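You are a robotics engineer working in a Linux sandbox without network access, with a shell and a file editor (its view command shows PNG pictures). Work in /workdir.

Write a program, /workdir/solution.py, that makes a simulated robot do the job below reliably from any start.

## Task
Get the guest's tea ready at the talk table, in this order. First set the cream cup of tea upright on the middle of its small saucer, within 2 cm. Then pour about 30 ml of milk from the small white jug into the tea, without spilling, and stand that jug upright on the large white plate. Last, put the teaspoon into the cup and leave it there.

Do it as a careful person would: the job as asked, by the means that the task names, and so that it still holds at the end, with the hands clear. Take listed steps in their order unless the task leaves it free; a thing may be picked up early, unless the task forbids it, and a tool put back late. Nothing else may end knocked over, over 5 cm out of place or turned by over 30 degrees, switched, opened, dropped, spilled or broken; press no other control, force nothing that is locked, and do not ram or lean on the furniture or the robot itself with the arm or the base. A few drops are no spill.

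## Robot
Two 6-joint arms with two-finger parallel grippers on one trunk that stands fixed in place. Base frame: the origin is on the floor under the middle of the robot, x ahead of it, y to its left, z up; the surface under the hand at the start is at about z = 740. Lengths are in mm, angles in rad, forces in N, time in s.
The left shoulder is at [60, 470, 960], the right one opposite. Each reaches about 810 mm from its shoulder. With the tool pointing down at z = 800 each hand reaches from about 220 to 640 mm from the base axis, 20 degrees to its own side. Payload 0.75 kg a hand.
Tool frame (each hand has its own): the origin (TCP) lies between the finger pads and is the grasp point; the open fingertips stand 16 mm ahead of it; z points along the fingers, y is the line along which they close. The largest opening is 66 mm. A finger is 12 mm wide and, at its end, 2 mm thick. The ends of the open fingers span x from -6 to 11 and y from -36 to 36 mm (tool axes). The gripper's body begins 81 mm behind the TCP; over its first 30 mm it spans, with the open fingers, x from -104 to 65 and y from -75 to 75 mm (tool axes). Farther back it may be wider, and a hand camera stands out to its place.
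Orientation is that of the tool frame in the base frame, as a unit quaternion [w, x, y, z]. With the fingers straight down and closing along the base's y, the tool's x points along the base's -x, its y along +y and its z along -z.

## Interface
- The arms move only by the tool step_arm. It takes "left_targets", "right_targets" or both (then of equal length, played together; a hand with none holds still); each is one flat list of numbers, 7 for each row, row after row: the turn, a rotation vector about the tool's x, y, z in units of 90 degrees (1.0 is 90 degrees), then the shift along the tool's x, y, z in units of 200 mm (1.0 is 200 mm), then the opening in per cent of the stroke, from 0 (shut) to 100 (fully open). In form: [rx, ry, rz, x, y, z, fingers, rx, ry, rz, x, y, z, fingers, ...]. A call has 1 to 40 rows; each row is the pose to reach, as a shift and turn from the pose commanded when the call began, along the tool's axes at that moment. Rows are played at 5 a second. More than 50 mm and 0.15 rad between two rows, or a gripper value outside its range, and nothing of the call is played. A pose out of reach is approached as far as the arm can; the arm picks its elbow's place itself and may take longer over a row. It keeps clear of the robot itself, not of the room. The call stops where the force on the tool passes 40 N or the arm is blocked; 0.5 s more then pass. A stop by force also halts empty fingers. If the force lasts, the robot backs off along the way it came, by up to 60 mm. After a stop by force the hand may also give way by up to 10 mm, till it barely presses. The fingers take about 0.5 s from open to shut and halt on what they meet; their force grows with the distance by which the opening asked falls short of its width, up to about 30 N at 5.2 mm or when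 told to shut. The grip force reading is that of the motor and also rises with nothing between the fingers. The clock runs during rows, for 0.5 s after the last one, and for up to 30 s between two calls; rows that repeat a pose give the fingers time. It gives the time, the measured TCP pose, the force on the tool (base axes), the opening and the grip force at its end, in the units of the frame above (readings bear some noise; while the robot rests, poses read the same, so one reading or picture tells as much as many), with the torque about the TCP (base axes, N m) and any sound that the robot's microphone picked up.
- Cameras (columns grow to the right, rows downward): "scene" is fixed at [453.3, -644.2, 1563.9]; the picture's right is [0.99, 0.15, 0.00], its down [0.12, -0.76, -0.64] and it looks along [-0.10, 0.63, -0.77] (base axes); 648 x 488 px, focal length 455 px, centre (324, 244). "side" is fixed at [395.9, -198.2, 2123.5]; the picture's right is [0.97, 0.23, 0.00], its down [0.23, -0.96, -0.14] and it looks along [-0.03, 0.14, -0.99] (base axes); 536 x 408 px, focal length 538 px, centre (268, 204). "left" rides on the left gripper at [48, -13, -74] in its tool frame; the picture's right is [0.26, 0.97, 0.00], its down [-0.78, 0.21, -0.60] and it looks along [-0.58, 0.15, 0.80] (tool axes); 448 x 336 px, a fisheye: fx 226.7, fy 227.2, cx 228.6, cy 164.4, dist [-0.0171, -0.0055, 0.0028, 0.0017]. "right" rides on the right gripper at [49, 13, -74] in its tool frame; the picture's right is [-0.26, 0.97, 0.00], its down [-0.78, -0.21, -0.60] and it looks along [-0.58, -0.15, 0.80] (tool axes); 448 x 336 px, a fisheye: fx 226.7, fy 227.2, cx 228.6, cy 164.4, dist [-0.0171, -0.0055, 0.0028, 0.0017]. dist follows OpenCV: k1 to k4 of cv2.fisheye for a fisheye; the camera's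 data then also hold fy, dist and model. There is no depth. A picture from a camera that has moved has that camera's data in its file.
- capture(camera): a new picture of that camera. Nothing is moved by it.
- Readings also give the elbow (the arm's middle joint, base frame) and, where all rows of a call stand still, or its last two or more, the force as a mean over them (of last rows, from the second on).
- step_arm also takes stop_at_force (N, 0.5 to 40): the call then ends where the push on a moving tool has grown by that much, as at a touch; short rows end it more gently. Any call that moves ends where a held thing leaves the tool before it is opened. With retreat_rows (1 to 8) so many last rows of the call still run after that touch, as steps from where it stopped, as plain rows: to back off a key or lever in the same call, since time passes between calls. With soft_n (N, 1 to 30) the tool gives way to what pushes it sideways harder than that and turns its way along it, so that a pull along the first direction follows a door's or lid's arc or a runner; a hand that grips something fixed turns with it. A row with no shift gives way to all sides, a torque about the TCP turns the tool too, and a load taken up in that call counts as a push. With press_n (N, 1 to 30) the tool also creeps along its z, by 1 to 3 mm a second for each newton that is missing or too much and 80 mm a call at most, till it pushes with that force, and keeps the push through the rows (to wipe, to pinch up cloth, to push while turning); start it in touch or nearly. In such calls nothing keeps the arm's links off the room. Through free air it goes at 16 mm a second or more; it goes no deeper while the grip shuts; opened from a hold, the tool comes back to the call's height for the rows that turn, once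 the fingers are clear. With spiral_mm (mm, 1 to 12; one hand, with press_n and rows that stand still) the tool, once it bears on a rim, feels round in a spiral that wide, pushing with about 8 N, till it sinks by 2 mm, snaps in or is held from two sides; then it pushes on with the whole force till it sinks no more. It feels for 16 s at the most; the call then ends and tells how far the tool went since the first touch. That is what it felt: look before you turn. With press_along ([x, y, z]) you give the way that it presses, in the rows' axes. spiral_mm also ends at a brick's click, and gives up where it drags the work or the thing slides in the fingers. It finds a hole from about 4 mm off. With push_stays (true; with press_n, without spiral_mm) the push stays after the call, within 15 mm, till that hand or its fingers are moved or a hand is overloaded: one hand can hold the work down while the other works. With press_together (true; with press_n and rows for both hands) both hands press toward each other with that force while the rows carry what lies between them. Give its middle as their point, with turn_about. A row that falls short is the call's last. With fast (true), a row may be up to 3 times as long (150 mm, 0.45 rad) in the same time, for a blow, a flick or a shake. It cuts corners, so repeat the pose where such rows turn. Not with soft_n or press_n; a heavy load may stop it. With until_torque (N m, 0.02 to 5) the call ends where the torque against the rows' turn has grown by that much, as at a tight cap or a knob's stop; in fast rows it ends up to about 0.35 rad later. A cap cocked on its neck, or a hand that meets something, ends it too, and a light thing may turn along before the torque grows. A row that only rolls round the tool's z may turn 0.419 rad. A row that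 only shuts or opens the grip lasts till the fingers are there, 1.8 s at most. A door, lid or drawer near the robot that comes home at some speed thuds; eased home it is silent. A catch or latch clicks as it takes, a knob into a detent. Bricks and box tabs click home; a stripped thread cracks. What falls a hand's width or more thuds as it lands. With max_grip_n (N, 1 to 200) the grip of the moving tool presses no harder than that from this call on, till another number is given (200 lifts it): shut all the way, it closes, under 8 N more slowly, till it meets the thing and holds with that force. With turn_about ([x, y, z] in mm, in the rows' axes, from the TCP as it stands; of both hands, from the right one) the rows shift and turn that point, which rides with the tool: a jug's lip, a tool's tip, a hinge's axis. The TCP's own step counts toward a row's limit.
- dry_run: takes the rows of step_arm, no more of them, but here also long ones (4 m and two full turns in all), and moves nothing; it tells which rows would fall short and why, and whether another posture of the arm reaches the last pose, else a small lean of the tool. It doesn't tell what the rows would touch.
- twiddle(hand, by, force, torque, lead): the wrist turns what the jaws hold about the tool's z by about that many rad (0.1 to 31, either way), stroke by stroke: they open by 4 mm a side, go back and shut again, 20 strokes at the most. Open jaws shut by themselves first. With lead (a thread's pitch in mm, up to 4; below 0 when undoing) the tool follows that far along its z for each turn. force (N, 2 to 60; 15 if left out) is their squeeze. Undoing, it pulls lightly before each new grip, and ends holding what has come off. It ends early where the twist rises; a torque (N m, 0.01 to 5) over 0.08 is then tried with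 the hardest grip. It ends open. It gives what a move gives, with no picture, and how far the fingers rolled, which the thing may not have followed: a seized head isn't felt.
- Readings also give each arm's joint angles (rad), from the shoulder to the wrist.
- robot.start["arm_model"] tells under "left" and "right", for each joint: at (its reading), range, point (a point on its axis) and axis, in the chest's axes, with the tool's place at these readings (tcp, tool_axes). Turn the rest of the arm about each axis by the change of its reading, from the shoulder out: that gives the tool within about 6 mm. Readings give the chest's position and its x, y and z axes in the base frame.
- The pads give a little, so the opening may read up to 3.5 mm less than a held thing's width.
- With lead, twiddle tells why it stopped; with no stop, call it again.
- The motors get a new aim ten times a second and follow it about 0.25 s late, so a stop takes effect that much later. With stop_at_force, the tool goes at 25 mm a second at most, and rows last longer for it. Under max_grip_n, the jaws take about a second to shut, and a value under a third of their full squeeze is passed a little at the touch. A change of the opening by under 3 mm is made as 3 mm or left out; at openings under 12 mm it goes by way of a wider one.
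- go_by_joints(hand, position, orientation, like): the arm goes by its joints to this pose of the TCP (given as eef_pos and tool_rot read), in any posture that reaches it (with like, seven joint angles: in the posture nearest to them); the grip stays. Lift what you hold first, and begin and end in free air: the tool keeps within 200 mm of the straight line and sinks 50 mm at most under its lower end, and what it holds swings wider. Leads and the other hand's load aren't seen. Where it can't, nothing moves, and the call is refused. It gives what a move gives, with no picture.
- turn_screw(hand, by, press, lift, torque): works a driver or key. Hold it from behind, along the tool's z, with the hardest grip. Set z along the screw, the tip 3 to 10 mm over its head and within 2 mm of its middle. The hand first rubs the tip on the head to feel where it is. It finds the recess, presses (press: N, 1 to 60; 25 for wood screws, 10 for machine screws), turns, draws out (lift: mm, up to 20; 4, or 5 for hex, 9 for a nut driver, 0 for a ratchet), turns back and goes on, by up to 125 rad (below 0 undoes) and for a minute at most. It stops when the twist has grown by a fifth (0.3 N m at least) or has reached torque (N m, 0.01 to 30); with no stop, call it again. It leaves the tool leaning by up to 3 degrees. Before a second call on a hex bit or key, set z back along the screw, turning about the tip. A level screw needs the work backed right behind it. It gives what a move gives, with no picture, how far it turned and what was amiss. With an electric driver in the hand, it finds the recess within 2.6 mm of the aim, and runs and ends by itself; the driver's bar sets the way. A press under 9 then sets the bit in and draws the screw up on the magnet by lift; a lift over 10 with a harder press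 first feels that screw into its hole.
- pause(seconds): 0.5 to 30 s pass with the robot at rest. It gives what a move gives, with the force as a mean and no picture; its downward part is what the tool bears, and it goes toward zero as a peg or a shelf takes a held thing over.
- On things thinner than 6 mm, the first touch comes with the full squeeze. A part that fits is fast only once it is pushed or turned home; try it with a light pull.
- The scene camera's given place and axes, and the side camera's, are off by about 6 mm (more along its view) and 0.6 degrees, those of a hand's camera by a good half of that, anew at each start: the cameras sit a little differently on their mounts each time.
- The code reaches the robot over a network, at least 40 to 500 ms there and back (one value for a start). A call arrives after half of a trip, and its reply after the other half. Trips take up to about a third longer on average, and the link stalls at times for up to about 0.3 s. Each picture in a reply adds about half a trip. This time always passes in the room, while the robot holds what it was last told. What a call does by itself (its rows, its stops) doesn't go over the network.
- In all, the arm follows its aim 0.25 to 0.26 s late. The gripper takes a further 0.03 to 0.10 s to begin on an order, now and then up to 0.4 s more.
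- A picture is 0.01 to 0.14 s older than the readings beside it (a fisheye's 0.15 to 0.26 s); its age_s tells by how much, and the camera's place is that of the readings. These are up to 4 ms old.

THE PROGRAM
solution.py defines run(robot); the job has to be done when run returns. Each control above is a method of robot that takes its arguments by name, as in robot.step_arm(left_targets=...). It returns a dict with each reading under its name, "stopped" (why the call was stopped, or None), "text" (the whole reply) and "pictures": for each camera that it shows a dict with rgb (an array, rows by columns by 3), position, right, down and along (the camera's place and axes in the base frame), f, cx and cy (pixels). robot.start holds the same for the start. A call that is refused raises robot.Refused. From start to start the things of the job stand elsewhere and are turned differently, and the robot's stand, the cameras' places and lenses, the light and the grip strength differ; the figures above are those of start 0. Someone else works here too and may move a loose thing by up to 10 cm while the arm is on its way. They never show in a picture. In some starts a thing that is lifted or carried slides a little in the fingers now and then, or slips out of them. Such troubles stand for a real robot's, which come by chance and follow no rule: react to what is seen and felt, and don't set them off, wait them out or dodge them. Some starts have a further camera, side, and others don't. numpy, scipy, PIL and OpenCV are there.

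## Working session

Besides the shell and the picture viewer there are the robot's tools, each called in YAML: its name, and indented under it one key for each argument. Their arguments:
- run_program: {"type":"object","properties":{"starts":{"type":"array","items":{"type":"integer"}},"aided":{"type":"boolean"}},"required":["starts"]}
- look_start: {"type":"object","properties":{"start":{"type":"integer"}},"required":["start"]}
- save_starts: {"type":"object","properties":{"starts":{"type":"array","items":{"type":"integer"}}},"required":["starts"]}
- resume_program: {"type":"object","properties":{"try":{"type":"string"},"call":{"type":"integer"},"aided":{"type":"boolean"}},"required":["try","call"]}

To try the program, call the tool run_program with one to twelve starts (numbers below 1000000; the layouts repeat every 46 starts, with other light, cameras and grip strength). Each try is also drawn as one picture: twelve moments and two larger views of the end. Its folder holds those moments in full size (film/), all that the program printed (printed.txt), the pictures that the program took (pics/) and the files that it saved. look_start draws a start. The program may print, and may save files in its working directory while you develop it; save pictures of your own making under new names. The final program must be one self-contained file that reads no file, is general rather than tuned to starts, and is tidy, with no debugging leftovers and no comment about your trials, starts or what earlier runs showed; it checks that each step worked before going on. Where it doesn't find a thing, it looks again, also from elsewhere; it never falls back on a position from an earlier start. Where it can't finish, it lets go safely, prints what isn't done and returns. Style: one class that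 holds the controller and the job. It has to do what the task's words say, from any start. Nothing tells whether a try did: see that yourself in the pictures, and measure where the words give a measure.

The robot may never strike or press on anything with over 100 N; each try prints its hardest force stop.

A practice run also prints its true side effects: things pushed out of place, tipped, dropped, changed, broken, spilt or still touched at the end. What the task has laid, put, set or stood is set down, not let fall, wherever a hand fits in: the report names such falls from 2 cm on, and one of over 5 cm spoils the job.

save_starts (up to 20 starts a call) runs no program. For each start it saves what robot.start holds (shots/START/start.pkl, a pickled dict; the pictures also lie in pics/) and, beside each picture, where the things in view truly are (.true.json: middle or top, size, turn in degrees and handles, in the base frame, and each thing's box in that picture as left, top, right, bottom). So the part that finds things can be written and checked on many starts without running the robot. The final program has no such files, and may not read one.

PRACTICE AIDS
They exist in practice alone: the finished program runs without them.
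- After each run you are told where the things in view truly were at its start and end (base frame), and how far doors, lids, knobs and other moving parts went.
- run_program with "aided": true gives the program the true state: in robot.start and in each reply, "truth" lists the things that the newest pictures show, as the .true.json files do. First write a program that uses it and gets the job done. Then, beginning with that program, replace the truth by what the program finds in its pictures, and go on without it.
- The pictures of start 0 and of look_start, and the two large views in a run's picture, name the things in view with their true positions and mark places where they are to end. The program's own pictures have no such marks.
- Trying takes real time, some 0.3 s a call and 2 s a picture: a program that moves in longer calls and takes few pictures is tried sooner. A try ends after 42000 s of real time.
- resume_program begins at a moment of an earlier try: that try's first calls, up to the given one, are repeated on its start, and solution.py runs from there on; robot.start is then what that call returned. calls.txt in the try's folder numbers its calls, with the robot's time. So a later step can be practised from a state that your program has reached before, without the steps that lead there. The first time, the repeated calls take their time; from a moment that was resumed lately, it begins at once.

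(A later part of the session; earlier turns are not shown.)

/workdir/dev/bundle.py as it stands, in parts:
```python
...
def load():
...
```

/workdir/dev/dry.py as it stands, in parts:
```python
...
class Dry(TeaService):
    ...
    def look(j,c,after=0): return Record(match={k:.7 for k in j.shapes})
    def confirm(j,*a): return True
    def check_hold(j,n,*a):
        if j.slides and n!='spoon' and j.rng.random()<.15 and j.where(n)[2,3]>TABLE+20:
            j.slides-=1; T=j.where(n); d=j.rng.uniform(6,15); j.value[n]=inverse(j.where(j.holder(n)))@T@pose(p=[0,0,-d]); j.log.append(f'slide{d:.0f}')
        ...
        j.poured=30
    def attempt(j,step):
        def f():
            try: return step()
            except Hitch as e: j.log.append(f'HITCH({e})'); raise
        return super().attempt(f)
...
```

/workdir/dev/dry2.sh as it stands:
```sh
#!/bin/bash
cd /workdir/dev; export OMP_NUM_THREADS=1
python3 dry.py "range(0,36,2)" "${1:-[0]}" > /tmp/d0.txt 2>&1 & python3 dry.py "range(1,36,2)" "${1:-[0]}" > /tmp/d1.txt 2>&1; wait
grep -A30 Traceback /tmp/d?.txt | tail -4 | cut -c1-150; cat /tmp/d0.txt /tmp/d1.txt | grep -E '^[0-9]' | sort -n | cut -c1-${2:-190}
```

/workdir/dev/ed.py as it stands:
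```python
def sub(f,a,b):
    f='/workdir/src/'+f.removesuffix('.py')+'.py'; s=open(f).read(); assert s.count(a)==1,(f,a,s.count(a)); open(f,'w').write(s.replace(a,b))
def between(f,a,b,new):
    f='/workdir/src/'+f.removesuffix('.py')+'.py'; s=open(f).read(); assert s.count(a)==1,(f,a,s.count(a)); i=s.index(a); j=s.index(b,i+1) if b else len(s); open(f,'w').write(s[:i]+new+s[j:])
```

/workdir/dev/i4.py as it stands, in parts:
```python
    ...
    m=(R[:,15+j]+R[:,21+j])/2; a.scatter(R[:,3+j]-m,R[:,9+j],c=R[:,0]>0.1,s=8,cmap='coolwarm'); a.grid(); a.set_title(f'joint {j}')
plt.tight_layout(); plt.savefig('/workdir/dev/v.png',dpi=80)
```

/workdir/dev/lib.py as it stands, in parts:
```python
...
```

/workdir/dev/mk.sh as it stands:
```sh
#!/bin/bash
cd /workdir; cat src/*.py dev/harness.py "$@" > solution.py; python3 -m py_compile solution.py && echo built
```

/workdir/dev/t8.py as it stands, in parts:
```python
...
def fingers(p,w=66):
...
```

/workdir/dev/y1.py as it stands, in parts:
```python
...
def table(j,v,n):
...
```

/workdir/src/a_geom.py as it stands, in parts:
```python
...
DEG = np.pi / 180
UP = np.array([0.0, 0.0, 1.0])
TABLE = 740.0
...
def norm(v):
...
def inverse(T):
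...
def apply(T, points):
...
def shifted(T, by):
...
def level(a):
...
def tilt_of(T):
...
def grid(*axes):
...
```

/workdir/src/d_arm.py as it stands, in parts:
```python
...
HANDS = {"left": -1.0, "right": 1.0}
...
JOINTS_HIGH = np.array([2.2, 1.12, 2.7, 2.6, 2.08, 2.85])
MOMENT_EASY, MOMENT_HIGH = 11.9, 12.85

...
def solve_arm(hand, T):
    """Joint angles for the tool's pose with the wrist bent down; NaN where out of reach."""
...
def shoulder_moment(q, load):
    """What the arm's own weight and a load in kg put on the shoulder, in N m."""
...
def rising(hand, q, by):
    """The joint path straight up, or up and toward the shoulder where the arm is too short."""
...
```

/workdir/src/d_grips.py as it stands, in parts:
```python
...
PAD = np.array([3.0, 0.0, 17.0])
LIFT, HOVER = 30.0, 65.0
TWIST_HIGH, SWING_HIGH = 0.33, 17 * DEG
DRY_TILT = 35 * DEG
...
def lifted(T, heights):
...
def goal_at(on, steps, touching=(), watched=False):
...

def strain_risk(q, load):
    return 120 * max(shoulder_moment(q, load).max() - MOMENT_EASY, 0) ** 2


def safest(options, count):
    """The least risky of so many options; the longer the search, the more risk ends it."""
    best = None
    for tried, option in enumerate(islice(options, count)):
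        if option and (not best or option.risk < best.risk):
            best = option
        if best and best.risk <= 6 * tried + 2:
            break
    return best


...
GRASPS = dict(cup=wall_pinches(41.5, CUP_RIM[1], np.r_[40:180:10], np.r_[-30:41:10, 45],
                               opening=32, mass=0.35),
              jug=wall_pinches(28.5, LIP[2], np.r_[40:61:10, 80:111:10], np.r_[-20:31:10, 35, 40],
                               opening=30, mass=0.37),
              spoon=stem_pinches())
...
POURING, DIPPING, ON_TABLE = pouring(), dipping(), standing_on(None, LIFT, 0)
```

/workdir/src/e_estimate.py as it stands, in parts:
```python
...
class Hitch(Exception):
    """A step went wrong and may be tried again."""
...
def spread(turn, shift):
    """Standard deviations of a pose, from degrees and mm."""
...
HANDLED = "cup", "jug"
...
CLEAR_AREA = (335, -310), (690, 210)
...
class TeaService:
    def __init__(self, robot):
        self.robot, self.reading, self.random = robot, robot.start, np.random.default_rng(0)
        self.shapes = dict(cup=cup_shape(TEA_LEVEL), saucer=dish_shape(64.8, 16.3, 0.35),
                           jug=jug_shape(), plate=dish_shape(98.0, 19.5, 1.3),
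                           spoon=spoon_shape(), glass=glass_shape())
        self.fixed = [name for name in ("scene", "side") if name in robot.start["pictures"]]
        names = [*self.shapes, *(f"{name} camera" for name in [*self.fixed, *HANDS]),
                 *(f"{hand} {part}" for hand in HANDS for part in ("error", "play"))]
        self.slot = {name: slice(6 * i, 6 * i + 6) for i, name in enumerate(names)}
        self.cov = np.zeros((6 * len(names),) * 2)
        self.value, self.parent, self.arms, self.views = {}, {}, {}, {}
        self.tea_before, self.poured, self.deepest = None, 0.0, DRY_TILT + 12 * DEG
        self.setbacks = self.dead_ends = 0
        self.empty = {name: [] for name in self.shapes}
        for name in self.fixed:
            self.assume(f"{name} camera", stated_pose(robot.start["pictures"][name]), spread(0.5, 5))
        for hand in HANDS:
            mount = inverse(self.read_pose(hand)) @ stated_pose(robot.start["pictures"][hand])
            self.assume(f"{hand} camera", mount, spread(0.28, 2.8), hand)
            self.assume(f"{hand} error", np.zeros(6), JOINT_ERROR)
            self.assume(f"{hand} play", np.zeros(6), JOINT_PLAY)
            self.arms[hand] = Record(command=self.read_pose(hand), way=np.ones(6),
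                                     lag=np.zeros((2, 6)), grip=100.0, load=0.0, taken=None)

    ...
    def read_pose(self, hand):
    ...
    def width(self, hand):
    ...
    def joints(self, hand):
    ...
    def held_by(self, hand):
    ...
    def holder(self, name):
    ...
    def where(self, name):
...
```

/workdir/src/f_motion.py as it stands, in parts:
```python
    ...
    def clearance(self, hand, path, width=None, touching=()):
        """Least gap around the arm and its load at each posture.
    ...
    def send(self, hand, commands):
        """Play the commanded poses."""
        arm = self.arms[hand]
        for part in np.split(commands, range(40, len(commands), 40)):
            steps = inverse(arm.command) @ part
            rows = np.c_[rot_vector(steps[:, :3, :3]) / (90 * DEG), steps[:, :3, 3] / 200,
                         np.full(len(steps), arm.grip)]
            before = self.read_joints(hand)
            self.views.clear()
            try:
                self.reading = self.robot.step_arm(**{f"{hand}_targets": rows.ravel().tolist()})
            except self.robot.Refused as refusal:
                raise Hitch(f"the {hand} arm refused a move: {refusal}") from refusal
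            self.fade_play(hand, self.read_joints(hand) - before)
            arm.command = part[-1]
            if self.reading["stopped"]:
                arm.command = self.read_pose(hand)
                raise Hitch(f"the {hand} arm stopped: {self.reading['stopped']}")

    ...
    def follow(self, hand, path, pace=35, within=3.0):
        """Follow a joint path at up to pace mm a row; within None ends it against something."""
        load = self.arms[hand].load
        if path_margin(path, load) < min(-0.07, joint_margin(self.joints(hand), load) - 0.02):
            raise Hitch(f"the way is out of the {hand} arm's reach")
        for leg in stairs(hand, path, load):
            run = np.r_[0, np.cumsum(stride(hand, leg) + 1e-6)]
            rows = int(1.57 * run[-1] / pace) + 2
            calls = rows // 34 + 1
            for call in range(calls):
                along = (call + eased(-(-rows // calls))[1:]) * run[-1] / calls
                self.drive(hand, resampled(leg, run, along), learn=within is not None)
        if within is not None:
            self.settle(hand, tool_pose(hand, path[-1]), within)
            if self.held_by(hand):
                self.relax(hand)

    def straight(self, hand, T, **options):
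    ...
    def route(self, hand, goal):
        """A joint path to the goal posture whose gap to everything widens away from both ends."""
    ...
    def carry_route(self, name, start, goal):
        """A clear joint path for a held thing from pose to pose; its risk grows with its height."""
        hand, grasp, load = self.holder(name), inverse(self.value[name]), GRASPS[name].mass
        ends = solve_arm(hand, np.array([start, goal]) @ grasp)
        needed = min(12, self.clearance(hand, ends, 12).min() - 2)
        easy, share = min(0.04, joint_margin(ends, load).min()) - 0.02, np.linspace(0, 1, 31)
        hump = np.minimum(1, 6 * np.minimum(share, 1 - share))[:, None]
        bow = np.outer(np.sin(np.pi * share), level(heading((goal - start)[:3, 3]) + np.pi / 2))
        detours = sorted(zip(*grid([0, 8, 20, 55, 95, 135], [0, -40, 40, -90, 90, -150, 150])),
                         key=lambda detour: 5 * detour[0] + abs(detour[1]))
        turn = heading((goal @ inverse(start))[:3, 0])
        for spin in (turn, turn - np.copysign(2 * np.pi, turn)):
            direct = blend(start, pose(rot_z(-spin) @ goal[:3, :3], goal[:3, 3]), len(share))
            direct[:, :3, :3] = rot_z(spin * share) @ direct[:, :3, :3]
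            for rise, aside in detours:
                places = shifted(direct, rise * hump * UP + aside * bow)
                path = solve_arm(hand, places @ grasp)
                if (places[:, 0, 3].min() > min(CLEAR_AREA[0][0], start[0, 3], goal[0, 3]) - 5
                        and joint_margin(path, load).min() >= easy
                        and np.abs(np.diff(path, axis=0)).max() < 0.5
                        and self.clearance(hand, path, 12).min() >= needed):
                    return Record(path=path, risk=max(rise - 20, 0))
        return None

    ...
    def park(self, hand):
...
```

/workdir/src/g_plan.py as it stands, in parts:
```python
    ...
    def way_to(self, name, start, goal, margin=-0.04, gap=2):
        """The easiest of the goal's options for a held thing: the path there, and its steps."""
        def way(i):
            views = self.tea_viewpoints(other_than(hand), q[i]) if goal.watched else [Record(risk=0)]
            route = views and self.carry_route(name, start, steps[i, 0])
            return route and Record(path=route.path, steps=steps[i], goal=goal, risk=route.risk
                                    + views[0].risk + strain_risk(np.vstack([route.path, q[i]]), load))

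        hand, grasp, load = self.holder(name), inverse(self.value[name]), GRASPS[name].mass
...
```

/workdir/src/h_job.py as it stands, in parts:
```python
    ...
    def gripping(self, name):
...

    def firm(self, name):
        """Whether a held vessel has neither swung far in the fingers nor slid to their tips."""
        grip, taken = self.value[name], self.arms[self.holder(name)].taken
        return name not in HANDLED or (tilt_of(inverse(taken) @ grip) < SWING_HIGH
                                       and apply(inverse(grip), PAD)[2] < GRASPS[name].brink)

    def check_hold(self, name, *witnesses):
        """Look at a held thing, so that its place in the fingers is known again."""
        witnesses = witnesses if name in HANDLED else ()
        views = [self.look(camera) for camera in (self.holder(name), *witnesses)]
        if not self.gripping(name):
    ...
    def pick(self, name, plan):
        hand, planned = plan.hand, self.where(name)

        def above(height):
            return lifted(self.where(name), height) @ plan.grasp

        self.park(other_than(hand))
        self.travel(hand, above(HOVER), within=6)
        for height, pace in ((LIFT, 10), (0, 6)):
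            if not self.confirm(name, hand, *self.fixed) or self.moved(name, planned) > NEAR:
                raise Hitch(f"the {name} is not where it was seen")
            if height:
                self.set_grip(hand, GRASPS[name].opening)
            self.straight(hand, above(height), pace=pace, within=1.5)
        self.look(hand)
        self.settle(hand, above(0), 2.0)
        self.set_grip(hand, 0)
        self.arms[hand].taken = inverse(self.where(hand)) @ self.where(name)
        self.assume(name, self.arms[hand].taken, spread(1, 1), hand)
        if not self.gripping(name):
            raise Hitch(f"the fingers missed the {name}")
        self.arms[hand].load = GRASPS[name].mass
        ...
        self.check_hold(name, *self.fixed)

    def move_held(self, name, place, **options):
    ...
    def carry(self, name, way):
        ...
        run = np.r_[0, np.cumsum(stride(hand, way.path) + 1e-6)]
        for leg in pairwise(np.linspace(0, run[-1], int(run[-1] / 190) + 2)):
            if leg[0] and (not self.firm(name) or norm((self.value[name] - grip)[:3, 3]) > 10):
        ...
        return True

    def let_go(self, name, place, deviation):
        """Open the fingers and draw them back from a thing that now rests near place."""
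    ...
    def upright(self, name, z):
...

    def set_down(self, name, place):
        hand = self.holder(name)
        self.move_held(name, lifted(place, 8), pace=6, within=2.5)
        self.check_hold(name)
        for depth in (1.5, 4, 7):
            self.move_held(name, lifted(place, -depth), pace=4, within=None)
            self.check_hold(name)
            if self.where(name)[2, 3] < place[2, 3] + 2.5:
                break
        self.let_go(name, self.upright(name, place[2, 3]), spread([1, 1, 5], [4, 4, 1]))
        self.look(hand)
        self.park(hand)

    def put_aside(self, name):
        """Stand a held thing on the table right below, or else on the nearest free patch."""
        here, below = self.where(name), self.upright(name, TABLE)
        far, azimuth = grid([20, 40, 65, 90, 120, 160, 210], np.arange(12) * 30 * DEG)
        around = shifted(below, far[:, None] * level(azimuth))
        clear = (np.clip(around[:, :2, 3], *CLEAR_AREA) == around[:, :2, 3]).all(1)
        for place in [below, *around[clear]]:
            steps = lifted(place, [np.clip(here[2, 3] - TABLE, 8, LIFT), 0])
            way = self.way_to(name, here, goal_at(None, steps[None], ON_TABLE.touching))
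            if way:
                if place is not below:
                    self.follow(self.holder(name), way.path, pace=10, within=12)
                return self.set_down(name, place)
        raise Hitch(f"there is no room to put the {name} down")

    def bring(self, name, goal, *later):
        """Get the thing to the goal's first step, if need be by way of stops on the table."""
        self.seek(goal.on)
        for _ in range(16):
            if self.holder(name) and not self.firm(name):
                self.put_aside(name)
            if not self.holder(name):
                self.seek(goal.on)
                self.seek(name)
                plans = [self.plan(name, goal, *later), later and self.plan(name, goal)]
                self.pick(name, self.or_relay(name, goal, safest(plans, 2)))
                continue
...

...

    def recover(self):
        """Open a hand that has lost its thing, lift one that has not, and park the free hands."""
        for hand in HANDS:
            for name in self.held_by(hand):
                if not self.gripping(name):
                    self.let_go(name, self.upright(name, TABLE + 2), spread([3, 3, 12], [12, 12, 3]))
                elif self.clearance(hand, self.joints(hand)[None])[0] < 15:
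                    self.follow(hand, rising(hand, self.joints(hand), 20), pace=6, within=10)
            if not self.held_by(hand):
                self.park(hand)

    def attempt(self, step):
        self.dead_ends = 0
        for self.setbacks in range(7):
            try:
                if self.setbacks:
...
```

```bash
cd /workdir; cd dev; export OMP_NUM_THREADS=1; cat > g3.py <<'E'
from lib import *
# per hold: depth at pick, then series of (slide, swing) at the holder's looks
for run in sys.argv[1:]:
  for d in sorted(glob.glob('/workdir/runs/'+run+'*')):
    try: L=pickle.load(open(d+'/log.pkl','rb'))
    except FileNotFoundError: continue
    holds=[]; cur=None
    for i,e in enumerate(L):
        if 'belief' not in e: continue
        par=e['belief'][1]; held=[(n,h) for n,h in par.items() if n in('cup','jug') and h]
        if not held: cur=None; continue
        n,h=held[0]
        if cur is None or cur['n']!=(n,h): cur=dict(n=(n,h),i=i,G0=inverse(e['belief'][0][n]),s=[]); holds.append(cur)
        if e['args']['camera']==h or e.get('tag')=='check_hold':
            G=inverse(e['poses'][n])@e['poses'][h]; G0=cur['G0']
            v=(apply(G,PAD)[2]-apply(G0,PAD)[2],tilt_of(G0@inverse(G))/DEG,norm((apply(G,PAD)-apply(G0,PAD))[:2]))
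            if e['args']['camera']==h or not cur['s']: cur['s'].append(v)
            else: cur['s'][-1]=v
    for c in holds:
        if c['s']: s=np.array(c['s']); print(f"{d[14:]:12}{c['n'][0]} {c['n'][1][0]} @{c['i']:<4}d{({'cup':72.4,'jug':100}[c['n'][0]]-apply(c['G0'],PAD)[2]):.0f} p{np.arcsin(-c['G0'][2,2])/DEG:.0f} xz{c['G0'][2,0]:+.1f} slid",' '.join(f'{x:.0f}' for x in s[:,0]),f'| swing {s[0,1]:.0f}..{s[:,1].max():.0f} side{s[:,2].max():.0f}')
E
python3 g3.py 021 026 027 | cut -c1-150
```

```text
021_start1  cup l @26  d21 p59 xz+0.5 slid 2 1 1 1 1 | swing 2..4 side3
021_start1  jug r @73  d19 p55 xz-0.6 slid -0 -0 -0 -2 -1 -2 -1 -2 -1 -3 -3 -2 -2 -2 -1 -0 -0 | swing 2..3 side2
021_start16 cup l @22  d15 p50 xz+0.6 slid 3 1 1 0 -0 | swing 1..7 side3
021_start16 jug r @70  d20 p60 xz+0.5 slid -1 -1 -1 -1 -2 -2 -1 -1 -0 -2 -2 -1 -1 -1 -1 -1 -1 -1 -1 -1 -1 -1 -1 | swing 8..10 side1
021_start20 cup l @23  d20 p59 xz+0.5 slid -1 -1 -1 -1 -1 -1 | swing 3..4 side3
021_start20 jug r @73  d21 p60 xz-0.5 slid 0 0 0 0 0 -1 -0 -0 -0 -0 -1 -0 -0 -0 1 1 | swing 2..3 side3
021_start34 cup l @22  d17 p50 xz+0.6 slid -0 0 0 0 0 0 | swing 11..11 side2
021_start34 jug r @72  d18 p55 xz-0.6 slid 1 0 0 1 1 1 1 1 1 | swing 3..8 side1
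021_start34 jug l @136 d19 p60 xz-0.5 slid -0 -1 -1 -0 3 3 6 6 6 6 6 6 6 6 6 7 | swing 5..7 side4
021_start34 jug r @256 d23 p70 xz+0.3 slid 6 5 4 4 4 | swing 2..4 side1
021_start7  cup l @25  d24 p81 xz-0.2 slid -1 -1 -1 -1 -1 | swing 3..4 side1
021_start7  cup r @94  d14 p45 xz+0.7 slid 1 1 1 1 1 1 0 | swing 5..6 side4
021_start7  jug r @150 d21 p60 xz-0.5 slid -0 -0 -0 0 0 0 | swing 2..8 side1
021_start7  jug r @196 d15 p50 xz-0.6 slid -0 -1 -1 -1 -2 -1 -1 -1 -1 -1 -1 0 0 -0 -0 -0 -0 | swing 1..11 side3
021_start9  cup l @26  d20 p60 xz+0.5 slid 1 1 1 1 1 | swing 1..3 side2
021_start9  jug r @68  d24 p70 xz-0.3 slid 1 1 0 -0 | swing 2..3 side2
021_start9  jug l @113 d20 p59 xz-0.5 slid 0 0 0 0 -0 -0 -0 -0 -0 -0 -2 -2 -2 -2 | swing 6..7 side4
021_start9  jug r @218 d21 p70 xz-0.3 slid -1 -1 -1 -1 -2 -2 -2 | swing 2..2 side2
026_start11 cup l @25  d23 p70 xz+0.3 slid 3 0 -0 0 0 | swing 1..5 side2
026_start11 jug r @82  d16 p50 xz+0.6 slid 0 -3 -4 -2 -2 -2 -2 -2 -2 -2 -3 -3 -3 -3 -3 | swing 8..20 side6
026_start11 jug r @217 d23 p80 xz+0.2 slid 1 0 0 -0 1 1 1 1 0 0 0 0 0 1 | swing 2..12 side2
026_start13 cup l @27  d16 p49 xz+0.7 slid 1 -1 -2 -2 -2 -2 -2 | swing 7..10 side6
026_start13 jug r @104 d18 p54 xz+0.6 slid 2 7 7 7 7 7 | swing 1..11 side4
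026_start14 cup r @24  d17 p51 xz+0.6 slid 2 1 -0 0 -0 | swing 7..12 side3
026_start14 jug r @72  d25 p70 xz+0.3 slid 0 0 -0 -0 2 2 1 0 -0 -0 2 2 2 | swing 2..18 side3
026_start2  cup l @32  d22 p70 xz+0.3 slid 1 -1 -1 -1 -1 | swing 2..3 side2
026_start2  jug r @86  d23 p80 xz+0.2 slid 0 0 1 0 2 | swing 2..10 side1
026_start3  cup l @28  d16 p49 xz+0.7 slid -2 -2 -2 -2 -1 -1 | swing 10..11 side1
026_start3  jug r @91  d22 p69 xz-0.4 slid -1 -1 -1 -1 -1 -1 -1 -1 -1 -1 -1 -1 -1 -1 | swing 3..4 side4
026_start8  cup l @25  d17 p50 xz+0.6 slid 2 1 -2 -2 -2 -3 | swing 4..7 side11
026_start8  jug r @87  d21 p60 xz+0.5 slid -0 -0 -0 -0 -0 | swing 6..14 side3
026_start8  jug r @133 d23 p70 xz-0.3 slid 0 23 | swing 0..16 side3
026_start8  jug r @174 d25 p70 xz-0.3 slid 0 1 1 1 1 1 1 1 1 1 4 4 4 4 4 | swing 1..7 side2
027_start10 cup l @24  d16 p50 xz-0.6 slid -1 -1 -1 -1 -1 -1 -2 -1 -1 -1 | swing 3..4 side1
027_start10 jug r @123 d24 p80 xz-0.2 slid 0 -0 -0 -0 -0 -0 | swing 1..1 side2
027_start10 jug l @188 d18 p55 xz-0.6 slid 0 0 0 0 0 0 0 0 0 0 0 1 0 -0 -0 -0 | swing 1..6 side3
027_start10 jug r @349 d17 p55 xz-0.6 slid 0 1 1 0 0 0 | swing 2..2 side2
027_start13 cup l @26  d17 p50 xz-0.6 slid 18 | swing 15..15 side1
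027_start13 cup l @92  d18 p50 xz-0.6 slid 0 2 2 2 1 | swing 1..1 side1
027_start13 jug r @163 d18 p60 xz-0.5 slid -1 -1 -0 -0 -1 | swing 5..9 side3
027_start13 jug l @221 d19 p55 xz-0.6 slid 1 1 2 2 2 2 2 1 1 2 2 2 | swing 2..9 side1
027_start13 jug r @347 d24 p70 xz-0.3 slid -0 -0 -0 -0 -0 | swing 1..4 side1
027_start2  cup l @33  d21 p69 xz-0.4 slid 11 | swing 11..11 side1
027_start2  cup l @73  d22 p70 xz-0.3 slid -2 -1 -1 -1 | swing 2..3 side2
027_start2  jug r @120 d17 p50 xz-0.6 slid 1 0 0 -2 -0 3 2 | swing 6..26 side1
027_start2  jug r @217 d24 p69 xz-0.4 slid 0 0 0 0 -2 -2 -2 -2 1 1 1 1 1 | swing 2..5 side2
027_start26 cup l @22  d17 p50 xz-0.6 slid -0 -0 0 0 0 0 | swing 5..5 side2
027_start26 jug r @95  d25 p70 xz-0.3 slid 0 0 1 1 1 | swing 0..3 side3
027_start26 jug l @157 d17 p55 xz-0.6 slid 1 1 0 0 -0 -0 -0 0 0 0 0 0 -0 | swing 1..5 side2
027_start26 jug r @304 d20 p61 xz-0.5 slid 0 0 0 -0 -1 -1 -1 | swing 3..6 side2
027_start6  cup r @30  d15 p50 xz-0.6 slid -1 -1 -1 -1 -1 | swing 2..3 side1
027_start6  jug r @95  d24 p90 xz+0.0 slid 1 1 1 1 1 2 2 3 3 3 3 14 14 14 | swing 3..7 side2
```

```bash
cd /workdir; cat > /tmp/e.py <<'E'
import sys; sys.path.insert(0,'/workdir/dev')
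from ed import *
sub('d_arm','MOMENT_EASY, MOMENT_HIGH = 11.9, 12.85','MOMENT_EASY, MOMENT_HIGH = 11.7, 12.85')
sub('d_grips','LIFT, HOVER = 30.0, 65.0\nTWIST_HIGH, SWING_HIGH = 0.33, 17 * DEG','LIFT, APPROACH, HOVER = 20.0, 30.0, 65.0\nTWIST_HIGH, SWING_HIGH, SLIDE_HIGH = 0.33, 17 * DEG, 7.5')
between('d_grips','def strain_risk','def safest','')
sub('d_grips','np.r_[40:61:10, 80:111:10]','np.r_[40:61:10, 80, 90, 100, 105]')
sub('d_grips','''np.r_[40:61:10, 80, 90, 100, 105], np.r_[-20:31:10, 35, 40],
                               opening=30, mass=0.37)''','''np.r_[40, 50, 60, 80, 90, 100, 105],
                               np.r_[-20:31:10, 35, 40], opening=30, mass=0.37)''')
sub('e_estimate','''way=np.ones(6),
                                     lag=np.zeros((2, 6)), grip=100.0, load=0.0, taken=None)''','''way=np.ones(6), lag=np.zeros((2, 6)),
                                     strength=MOMENT_EASY, grip=100.0, load=0.0, taken=None)''')
sub('f_motion','''        """Play the commanded poses."""
''','''        """Play the commanded poses; an arm that stalls under a load is spared from then on."""
''')
sub('f_motion','''                arm.command = self.read_pose(hand)
''','''                arm.command, moment = self.read_pose(hand), shoulder_moment(self.joints(hand), arm.load)
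                if moment > MOMENT_EASY and self.width(hand) > 2:
                    arm.strength = min(arm.strength, moment - 1)
''')
sub('f_motion','''            rows = int(1.57 * run[-1] / pace) + 2
''','''            heaving = (shoulder_moment(leg[1:], load) > MOMENT_EASY) & (np.diff(leg[:, 1]) < 0)
            rows = int(1.57 * run[-1] / (min(pace, 7) if heaving.any() else pace)) + 2
''')
sub('f_motion','''        hump = np.minimum(1, 6 * np.minimum(share, 1 - share))[:, None]
''','''        hump = np.minimum(1, 6 * np.minimum(share, 1 - share))
''')
sub('f_motion','''zip(*grid([0, 8, 20, 55, 95, 135], [0, -40, 40, -90, 90, -150, 150])),
                         key=lambda detour: 5 * detour[0] + abs(detour[1]))''','''product([LIFT, 30, 38, 50, 85, 125, 170, 220], [0, -40, 40, -90, 90, -150, 150]),
                         key=lambda detour: 5 * detour[0] + abs(detour[1]))''')
sub('f_motion','''            for rise, aside in detours:
                places = shifted(direct, rise * hump * UP + aside * bow)
''','''            for height, aside in detours:
                rise = np.maximum(TABLE + height - direct[:, 2, 3], 0) * hump
                places = lifted(shifted(direct, aside * bow), rise)
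''')
sub('f_motion','risk=max(rise - 20, 0))','risk=max(height - 50, 0) * (name in HANDLED))')
sub('g_plan','''            return route and Record(path=route.path, steps=steps[i], goal=goal, risk=route.risk
                                    + views[0].risk + strain_risk(np.vstack([route.path, q[i]]), load))
''','''            if not route:
                return None
            strain = shoulder_moment(np.vstack([route.path, q[i]]), load).max() - self.arms[hand].strength
            return Record(path=route.path, steps=steps[i], goal=goal,
                          risk=route.risk + views[0].risk + 150 * max(strain, 0) ** 2)
''')
between('h_job','    def firm(','    def check_hold','''    def firm(self, name):
        """Whether a held vessel has neither swung nor slid far in the fingers."""
        if name not in HANDLED:
            return True
        grips = self.value[name], self.arms[self.holder(name)].taken
        now, at_first = [apply(inverse(grip), PAD)[2] for grip in grips]
        return (tilt_of(inverse(grips[1]) @ grips[0]) < SWING_HIGH
                and now < min(at_first + SLIDE_HIGH, GRASPS[name].brink))

''')
sub('h_job','((LIFT, 10), (0, 6))','((APPROACH, 10), (0, 6))')
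sub('h_job','int(run[-1] / 190) + 2','int(run[-1] / 150) + 2')
between('h_job','    def set_down(','    def bring(','''    def set_down(self, name, place):
        """Lower a held thing till it stands; one that hangs badly is left to right itself."""
        hand = self.holder(name)
        if self.firm(name) and self.where(name)[2, 3] > place[2, 3] + 8:
            self.move_held(name, lifted(place, 8), pace=6, within=2.5)
            self.check_hold(name)
        for depth in (1.5, 4, 7):
            pinch = apply(inverse(self.value[name]), PAD)
            drop = apply(place, pinch) - apply(self.where(name), pinch) - depth * UP
            self.straight(hand, shifted(self.where(hand), drop), pace=4, within=None)
            self.check_hold(name)
            if self.where(name)[2, 3] < place[2, 3] + 2.5:
                break
        self.let_go(name, self.upright(name, place[2, 3]), spread([1, 1, 5], [4, 4, 1]))
        self.look(hand)
        self.park(hand)

    def free_below(self, name):
        """Whether a held vessel can go straight down to the table."""
        hand = self.holder(name)
        down = solve_arm(hand, lifted(self.where(hand), [TABLE - self.where(name)[2, 3]]))
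        return name in HANDLED and self.clearance(hand, down, 12, ON_TABLE.touching)[0] > 2

    def put_aside(self, name):
        """Stand a held thing on the table right below, or else on the nearest free patch."""
        here, below = self.where(name), self.upright(name, TABLE)
        if self.free_below(name):
            return self.set_down(name, below)
        far, azimuth = grid([20, 40, 65, 90, 120, 160, 210], np.arange(12) * 30 * DEG)
        around = shifted(below, far[:, None] * level(azimuth))
        for place in around[(np.clip(around[:, :2, 3], *CLEAR_AREA) == around[:, :2, 3]).all(1)]:
            steps = lifted(place, [np.clip(here[2, 3] - TABLE, 10, APPROACH), 0])
            way = self.way_to(name, here, goal_at(None, steps[None], ON_TABLE.touching))
            if way:
                self.follow(self.holder(name), way.path, pace=10, within=12)
                return self.set_down(name, place)
        raise Hitch(f"there is no room to put the {name} down")

''')
between('h_job','    def recover(','    def attempt(','''    def recover(self):
        """Open a hand that has lost its thing; put down or lift clear what is still held."""
        for hand in HANDS:
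            for name in self.held_by(hand):
                self.look(hand)
                if not self.gripping(name):
                    self.let_go(name, self.upright(name, TABLE + 2), spread([3, 3, 12], [12, 12, 3]))
                elif self.free_below(name):
                    self.put_aside(name)
                elif self.firm(name) and self.clearance(hand, self.joints(hand)[None])[0] < 15:
                    self.follow(hand, rising(hand, self.joints(hand), 20), pace=6, within=10)
            if not self.held_by(hand):
                self.park(hand)

''')
E
python3 /tmp/e.py; grep -n "strain_risk\|LIFT" src/*.py dev/dry.py | cut -c1-150; cat src/a_geom.py | sed -n 1,121p
```

```text
src/d_grips.py:8:LIFT, APPROACH, HOVER = 20.0, 30.0, 65.0
src/d_grips.py:111:POURING, DIPPING, ON_TABLE = pouring(), dipping(), standing_on(None, LIFT, 0)
src/f_motion.py:166:        detours = sorted(product([LIFT, 30, 38, 50, 85, 125, 170, 220], [0, -40, 40, -90, 90, -150, 150]),
src/g_plan.py:102:        family, descent = GRASPS[name], lifted(self.where(name), [HOVER, LIFT, 0])
src/h_job.py:48:        self.straight(hand, lifted(self.where(hand), LIFT), pace=6, within=6)
"""Tea service: cup on its saucer, 30 ml of milk, jug on the plate, spoon in the cup.

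Outlines of the things are matched to the edges in each picture. One filter estimates from
these matches where the things are and how far the cameras and the arms are off their readings.
Lengths are in mm and angles in rad. A pose is a 4 x 4 matrix; most helpers also take stacks.
"""
from contextlib import contextmanager, suppress
from itertools import islice, pairwise, product
from types import SimpleNamespace as Record

import cv2
import numpy as np
from scipy.interpolate import CubicSpline, PchipInterpolator
from scipy.spatial import cKDTree
from scipy.spatial.transform import Rotation

DEG = np.pi / 180
UP = np.array([0.0, 0.0, 1.0])
TABLE = 740.0


# ---------------------------------------------------------------- poses

def norm(v):
    return np.linalg.norm(v, axis=-1)


def unit(v):
    return v / (norm(v)[..., None] + 1e-12)


def rot(v):
    return cv2.Rodrigues(np.asarray(v, float))[0]


def rot_about(axis, angle):
    i, j = (axis + 1) % 3, (axis + 2) % 3
    R = np.zeros(np.shape(angle) + (3, 3))
    R[..., axis, axis] = 1
    R[..., i, i] = R[..., j, j] = np.cos(angle)
    R[..., j, i], R[..., i, j] = np.sin(angle), -np.sin(angle)
    return R


def rot_x(angle):
    return rot_about(0, angle)


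def rot_y(angle):
    return rot_about(1, angle)


def rot_z(angle):
    return rot_about(2, angle)


def rot_vector(R):
    return Rotation.from_matrix(R).as_rotvec()


def transposed(R):
    return np.swapaxes(R, -1, -2)


def pose(R=np.eye(3), p=(0, 0, 0)):
    T = np.zeros(np.broadcast_shapes(R.shape[:-2], np.shape(p)[:-1]) + (4, 4))
    T[..., :3, :3], T[..., :3, 3], T[..., 3, 3] = R, p, 1
    return T


def inverse(T):
    R = transposed(T[..., :3, :3])
    return pose(R, -(R @ T[..., :3, 3:])[..., 0])


def apply(T, points):
    points = np.asarray(points, float)
    shift = T[..., :3, 3] if points.ndim == 1 else T[..., None, :3, 3]
    return points @ transposed(T[..., :3, :3]) + shift


def shifted(T, by):
    return pose(T[..., :3, :3], T[..., :3, 3] + by)


def nudged(T, twist):
    """T turned about its own origin and shifted, both in the axes it is given in."""
    return pose(rot(twist[:3]) @ T[:3, :3], T[:3, 3] + twist[3:])


def twist_between(A, B):
    return np.r_[rot_vector(B[:3, :3] @ A[:3, :3].T), B[:3, 3] - A[:3, 3]]


def heading(v):
    return np.arctan2(v[..., 1], v[..., 0])


def level(a):
    return np.stack([np.cos(a), np.sin(a), 0 * a], -1)


def wrap(a):
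    return (a + np.pi) % (2 * np.pi) - np.pi


def tilt_of(T):
    return np.arccos(np.clip(T[..., 2, 2], -1, 1))


def pointing(azimuth, pitch):
    """Tool axes with level jaws, the fingers heading to azimuth and pitch below level."""
    return rot_z(azimuth) @ rot_y(pitch + np.pi / 2)


def grid(*axes):
    return [axis.ravel() for axis in np.meshgrid(*axes, indexing="ij")]


def eased(count):
    return (1 - np.cos(np.linspace(0, np.pi, count + 1))) / 2
```

```bash
cd /workdir; cat > /tmp/e.py <<'E'
import sys; sys.path.insert(0,'/workdir/dev')
from ed import *
sub('h_job','''                self.look(hand)
                if not self.gripping(name):
                    self.let_go(name, self.upright(name, TABLE + 2), spread([3, 3, 12], [12, 12, 3]))
                elif self.free_below(name):
''','''                if not self.gripping(name):
                    self.let_go(name, self.upright(name, TABLE + 2), spread([3, 3, 12], [12, 12, 3]))
                    continue
                self.check_hold(name, *self.fixed)
                if self.free_below(name):
''')
sub('f_motion','''        detours = sorted(product([LIFT, 30, 38, 50, 85, 125, 170, 220], [0, -40, 40, -90, 90, -150, 150]),
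                         key=lambda detour: 5 * detour[0] + abs(detour[1]))''','''        heights, asides = [LIFT, 30, 38, 50, 85, 125, 170, 220], [0, -40, 40, -90, 90, -150, 150]
        detours = sorted(product(heights, asides), key=lambda detour: 5 * detour[0] + abs(detour[1]))''')
E
python3 /tmp/e.py; cp /tmp/d0.txt /tmp/d0_old.txt; cp /tmp/d1.txt /tmp/d1_old.txt; (time dev/dry2.sh "[0]" 150) > /tmp/dry.out 2>&1; cat /tmp/dry.out
```

```text
Still running in the background as job /tmp/bash_jobs.1000/e4022ba6bfa3 (pid 3745).
```

```bash
cd /workdir; cat /tmp/d0.txt /tmp/d1.txt | sort -n | cut -c1-170; ps aux | grep dry.py | head -3 | cut -c1-120
```

```text
0 0 cup:l60 jug:r70 watch250/25 m0.22 side45 spoon:r90 top41 q1.15 M11.8 n55 251s cpu14 
1 0 cup:l60 jug:r55 watch250/36 m0.11 side50 spoon:r90 top38 q0.84 M12.1 n77 299s cpu45 
2 0 cup:l70 jug:r70 watch250/30 m0.20 side55 spoon:l90 top41 q0.79 M12.0 n73 282s cpu18 
3 0 cup:l50 jug:r70 watch205/43 m0.22 side-105 spoon:r80 top38 q0.94 M12.0 n67 284s cpu24 
4 0 cup:l60 cup:r50 jug:r70 jug:r55 watch250/21 m0.07 side35 spoon:l90 top48 q0.84 M11.9 n93 412s cpu156 
5 0 cup:l80 cup:r50 jug:r55 watch250/25 m0.13 side-55 spoon:r80 top38 q0.93 M12.0 n79 360s cpu43 
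6 0 cup:r50 jug:r90 watch250/30 m0.21 side-65 spoon:r90 top38 q0.79 M11.6 n69 269s cpu8 
7 0 cup:l70 cup:r45 jug:r60 jug:r55 watch300/21 m0.08 side-65 spoon:r90 top38 q0.87 M12.4 n96 396s cpu296 
8 0 cup:l60 cup:r50 jug:r55 jug:r70 watch250/30 m0.24 side-55 spoon:r90 top47 q0.78 M11.8 n103 425s cpu30 
9 0 cup:l50 jug:r70 jug:l60 watch205/43 m0.18 side130 jug:r50 spoon:r70 top38 q0.95 M11.7 n95 401s cpu58 
10 0 cup:l50 jug:r80 jug:l50 watch205/36 m0.02 side120 jug:r55 spoon:r90 top38 q0.91 M12.2 n96 392s cpu148 
11 0 cup:l70 jug:r50 jug:r70 watch205/43 m0.28 side-105 spoon:l80 top44 q0.81 M12.6 n84 321s cpu113 
12 0 cup:l60 jug:r50 jug:l70 watch250/36 m0.20 side120 jug:r50 spoon:l90 top38 q0.63 M11.9 n103 415s cpu17 
13 0 cup:l50 jug:r70 jug:l55 watch205/43 m0.12 side130 jug:r60 spoon:l80 top38 q1.01 M12.0 n86 375s cpu64 
14 0 cup:r50 jug:r70 watch205/30 m0.37 side-135 spoon:r90 top43 q0.71 M11.6 n68 257s cpu6 
15 0 cup:l50 cup:l50 HITCH(no hand can take the jug to the cup) jug:r50 jug:l50 watch205/43 m0.04 side120 jug:r70 spoon:l90 top43 q1.00 M12.3 n106 458s cpu434 
16 0 cup:l50 jug:r55 watch205/30 m0.19 side80 spoon:l80 top47 q1.03 M12.0 n58 250s cpu51 
17 0 cup:l70 cup:r50 jug:r70 watch250/30 m0.29 side-55 spoon:r70 top44 q0.90 M11.8 n79 330s cpu25 
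18 0 cup:l50 jug:r55 watch205/25 m0.34 side-125 spoon:r90 top47 q1.01 M11.5 n57 248s cpu9 
19 0 cup:l80 jug:r80 jug:l55 watch250/36 m0.21 side-60 jug:r60 spoon:l80 top38 q0.90 M11.8 n102 402s cpu28 
20 0 cup:l60 jug:r60 watch250/25 m0.13 side45 spoon:l90 top53 q0.97 M12.2 n76 310s cpu110 
21 0 cup:l50 cup:r50 jug:r55 watch205/30 m0.16 side145 spoon:r80 top38 q0.90 M11.8 n83 311s cpu30 
22 0 cup:l50 jug:r60 jug:l50 watch205/36 m0.05 side120 jug:r50 spoon:l90 top41 q0.89 M12.2 n113 414s cpu175 
23 0 cup:l60 jug:r90 watch205/36 m0.20 side-80 spoon:l90 top44 q0.99 M11.8 n69 262s cpu6 
24 0 cup:l70 jug:r55 jug:l55 watch250/25 m0.29 side-150 jug:r55 spoon:l90 top38 q0.74 M11.6 n94 387s cpu26 
25 0 cup:l60 jug:r80 watch205/36 m0.29 side-110 spoon:r80 top38 q1.08 M11.5 n55 241s cpu10 
26 0 cup:l50 jug:r70 jug:l55 watch205/43 m0.10 side130 jug:r55 spoon:l80 top38 q0.87 M12.1 n99 381s cpu87 
27 0 cup:l60 jug:r70 jug:l60 watch250/43 m0.21 side110 jug:r70 spoon:l90 top38 q0.96 M11.6 n85 350s cpu35 
28 0 cup:l50 jug:r70 watch205/43 m0.24 side-105 spoon:r76 top38 q0.84 M11.9 n73 291s cpu7 
29 0 cup:l50 jug:r80 watch250/43 m0.27 side-125 spoon:r90 top38 q0.99 M11.9 n61 266s cpu7 
30 0 cup:r50 jug:r80 watch250/43 m0.29 side-100 spoon:r90 top47 q1.09 M11.6 n56 238s cpu5 
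31 0 cup:l60 jug:r55 jug:l70 watch205/36 m0.25 side95 jug:r50 spoon:r80 top38 q1.02 M12.0 n86 380s cpu42 
32 0 cup:l50 jug:r80 watch250/30 m0.27 side-50 spoon:r90 top38 q0.75 M11.7 n70 289s cpu18 
33 0 cup:l60 jug:r70 watch205/43 m0.31 side-105 spoon:l90 top38 q1.07 M11.7 n56 243s cpu5 
34 0 cup:l50 jug:r80 jug:l60 watch250/25 m0.13 side55 jug:r70 spoon:l80 top38 q0.76 M12.0 n103 422s cpu149 
35 0 cup:l50 jug:r60 watch205/43 m0.15 side-110 spoon:l90 top44 q1.09 M12.0 n57 246s cpu15 
agent     3918  0.0  0.0   4320  2628 ?        S    00:16   0:00 grep dry.py
```

```bash
cd /workdir; dev/mk.sh; cp -r src old/src_030
```

```text
built
```

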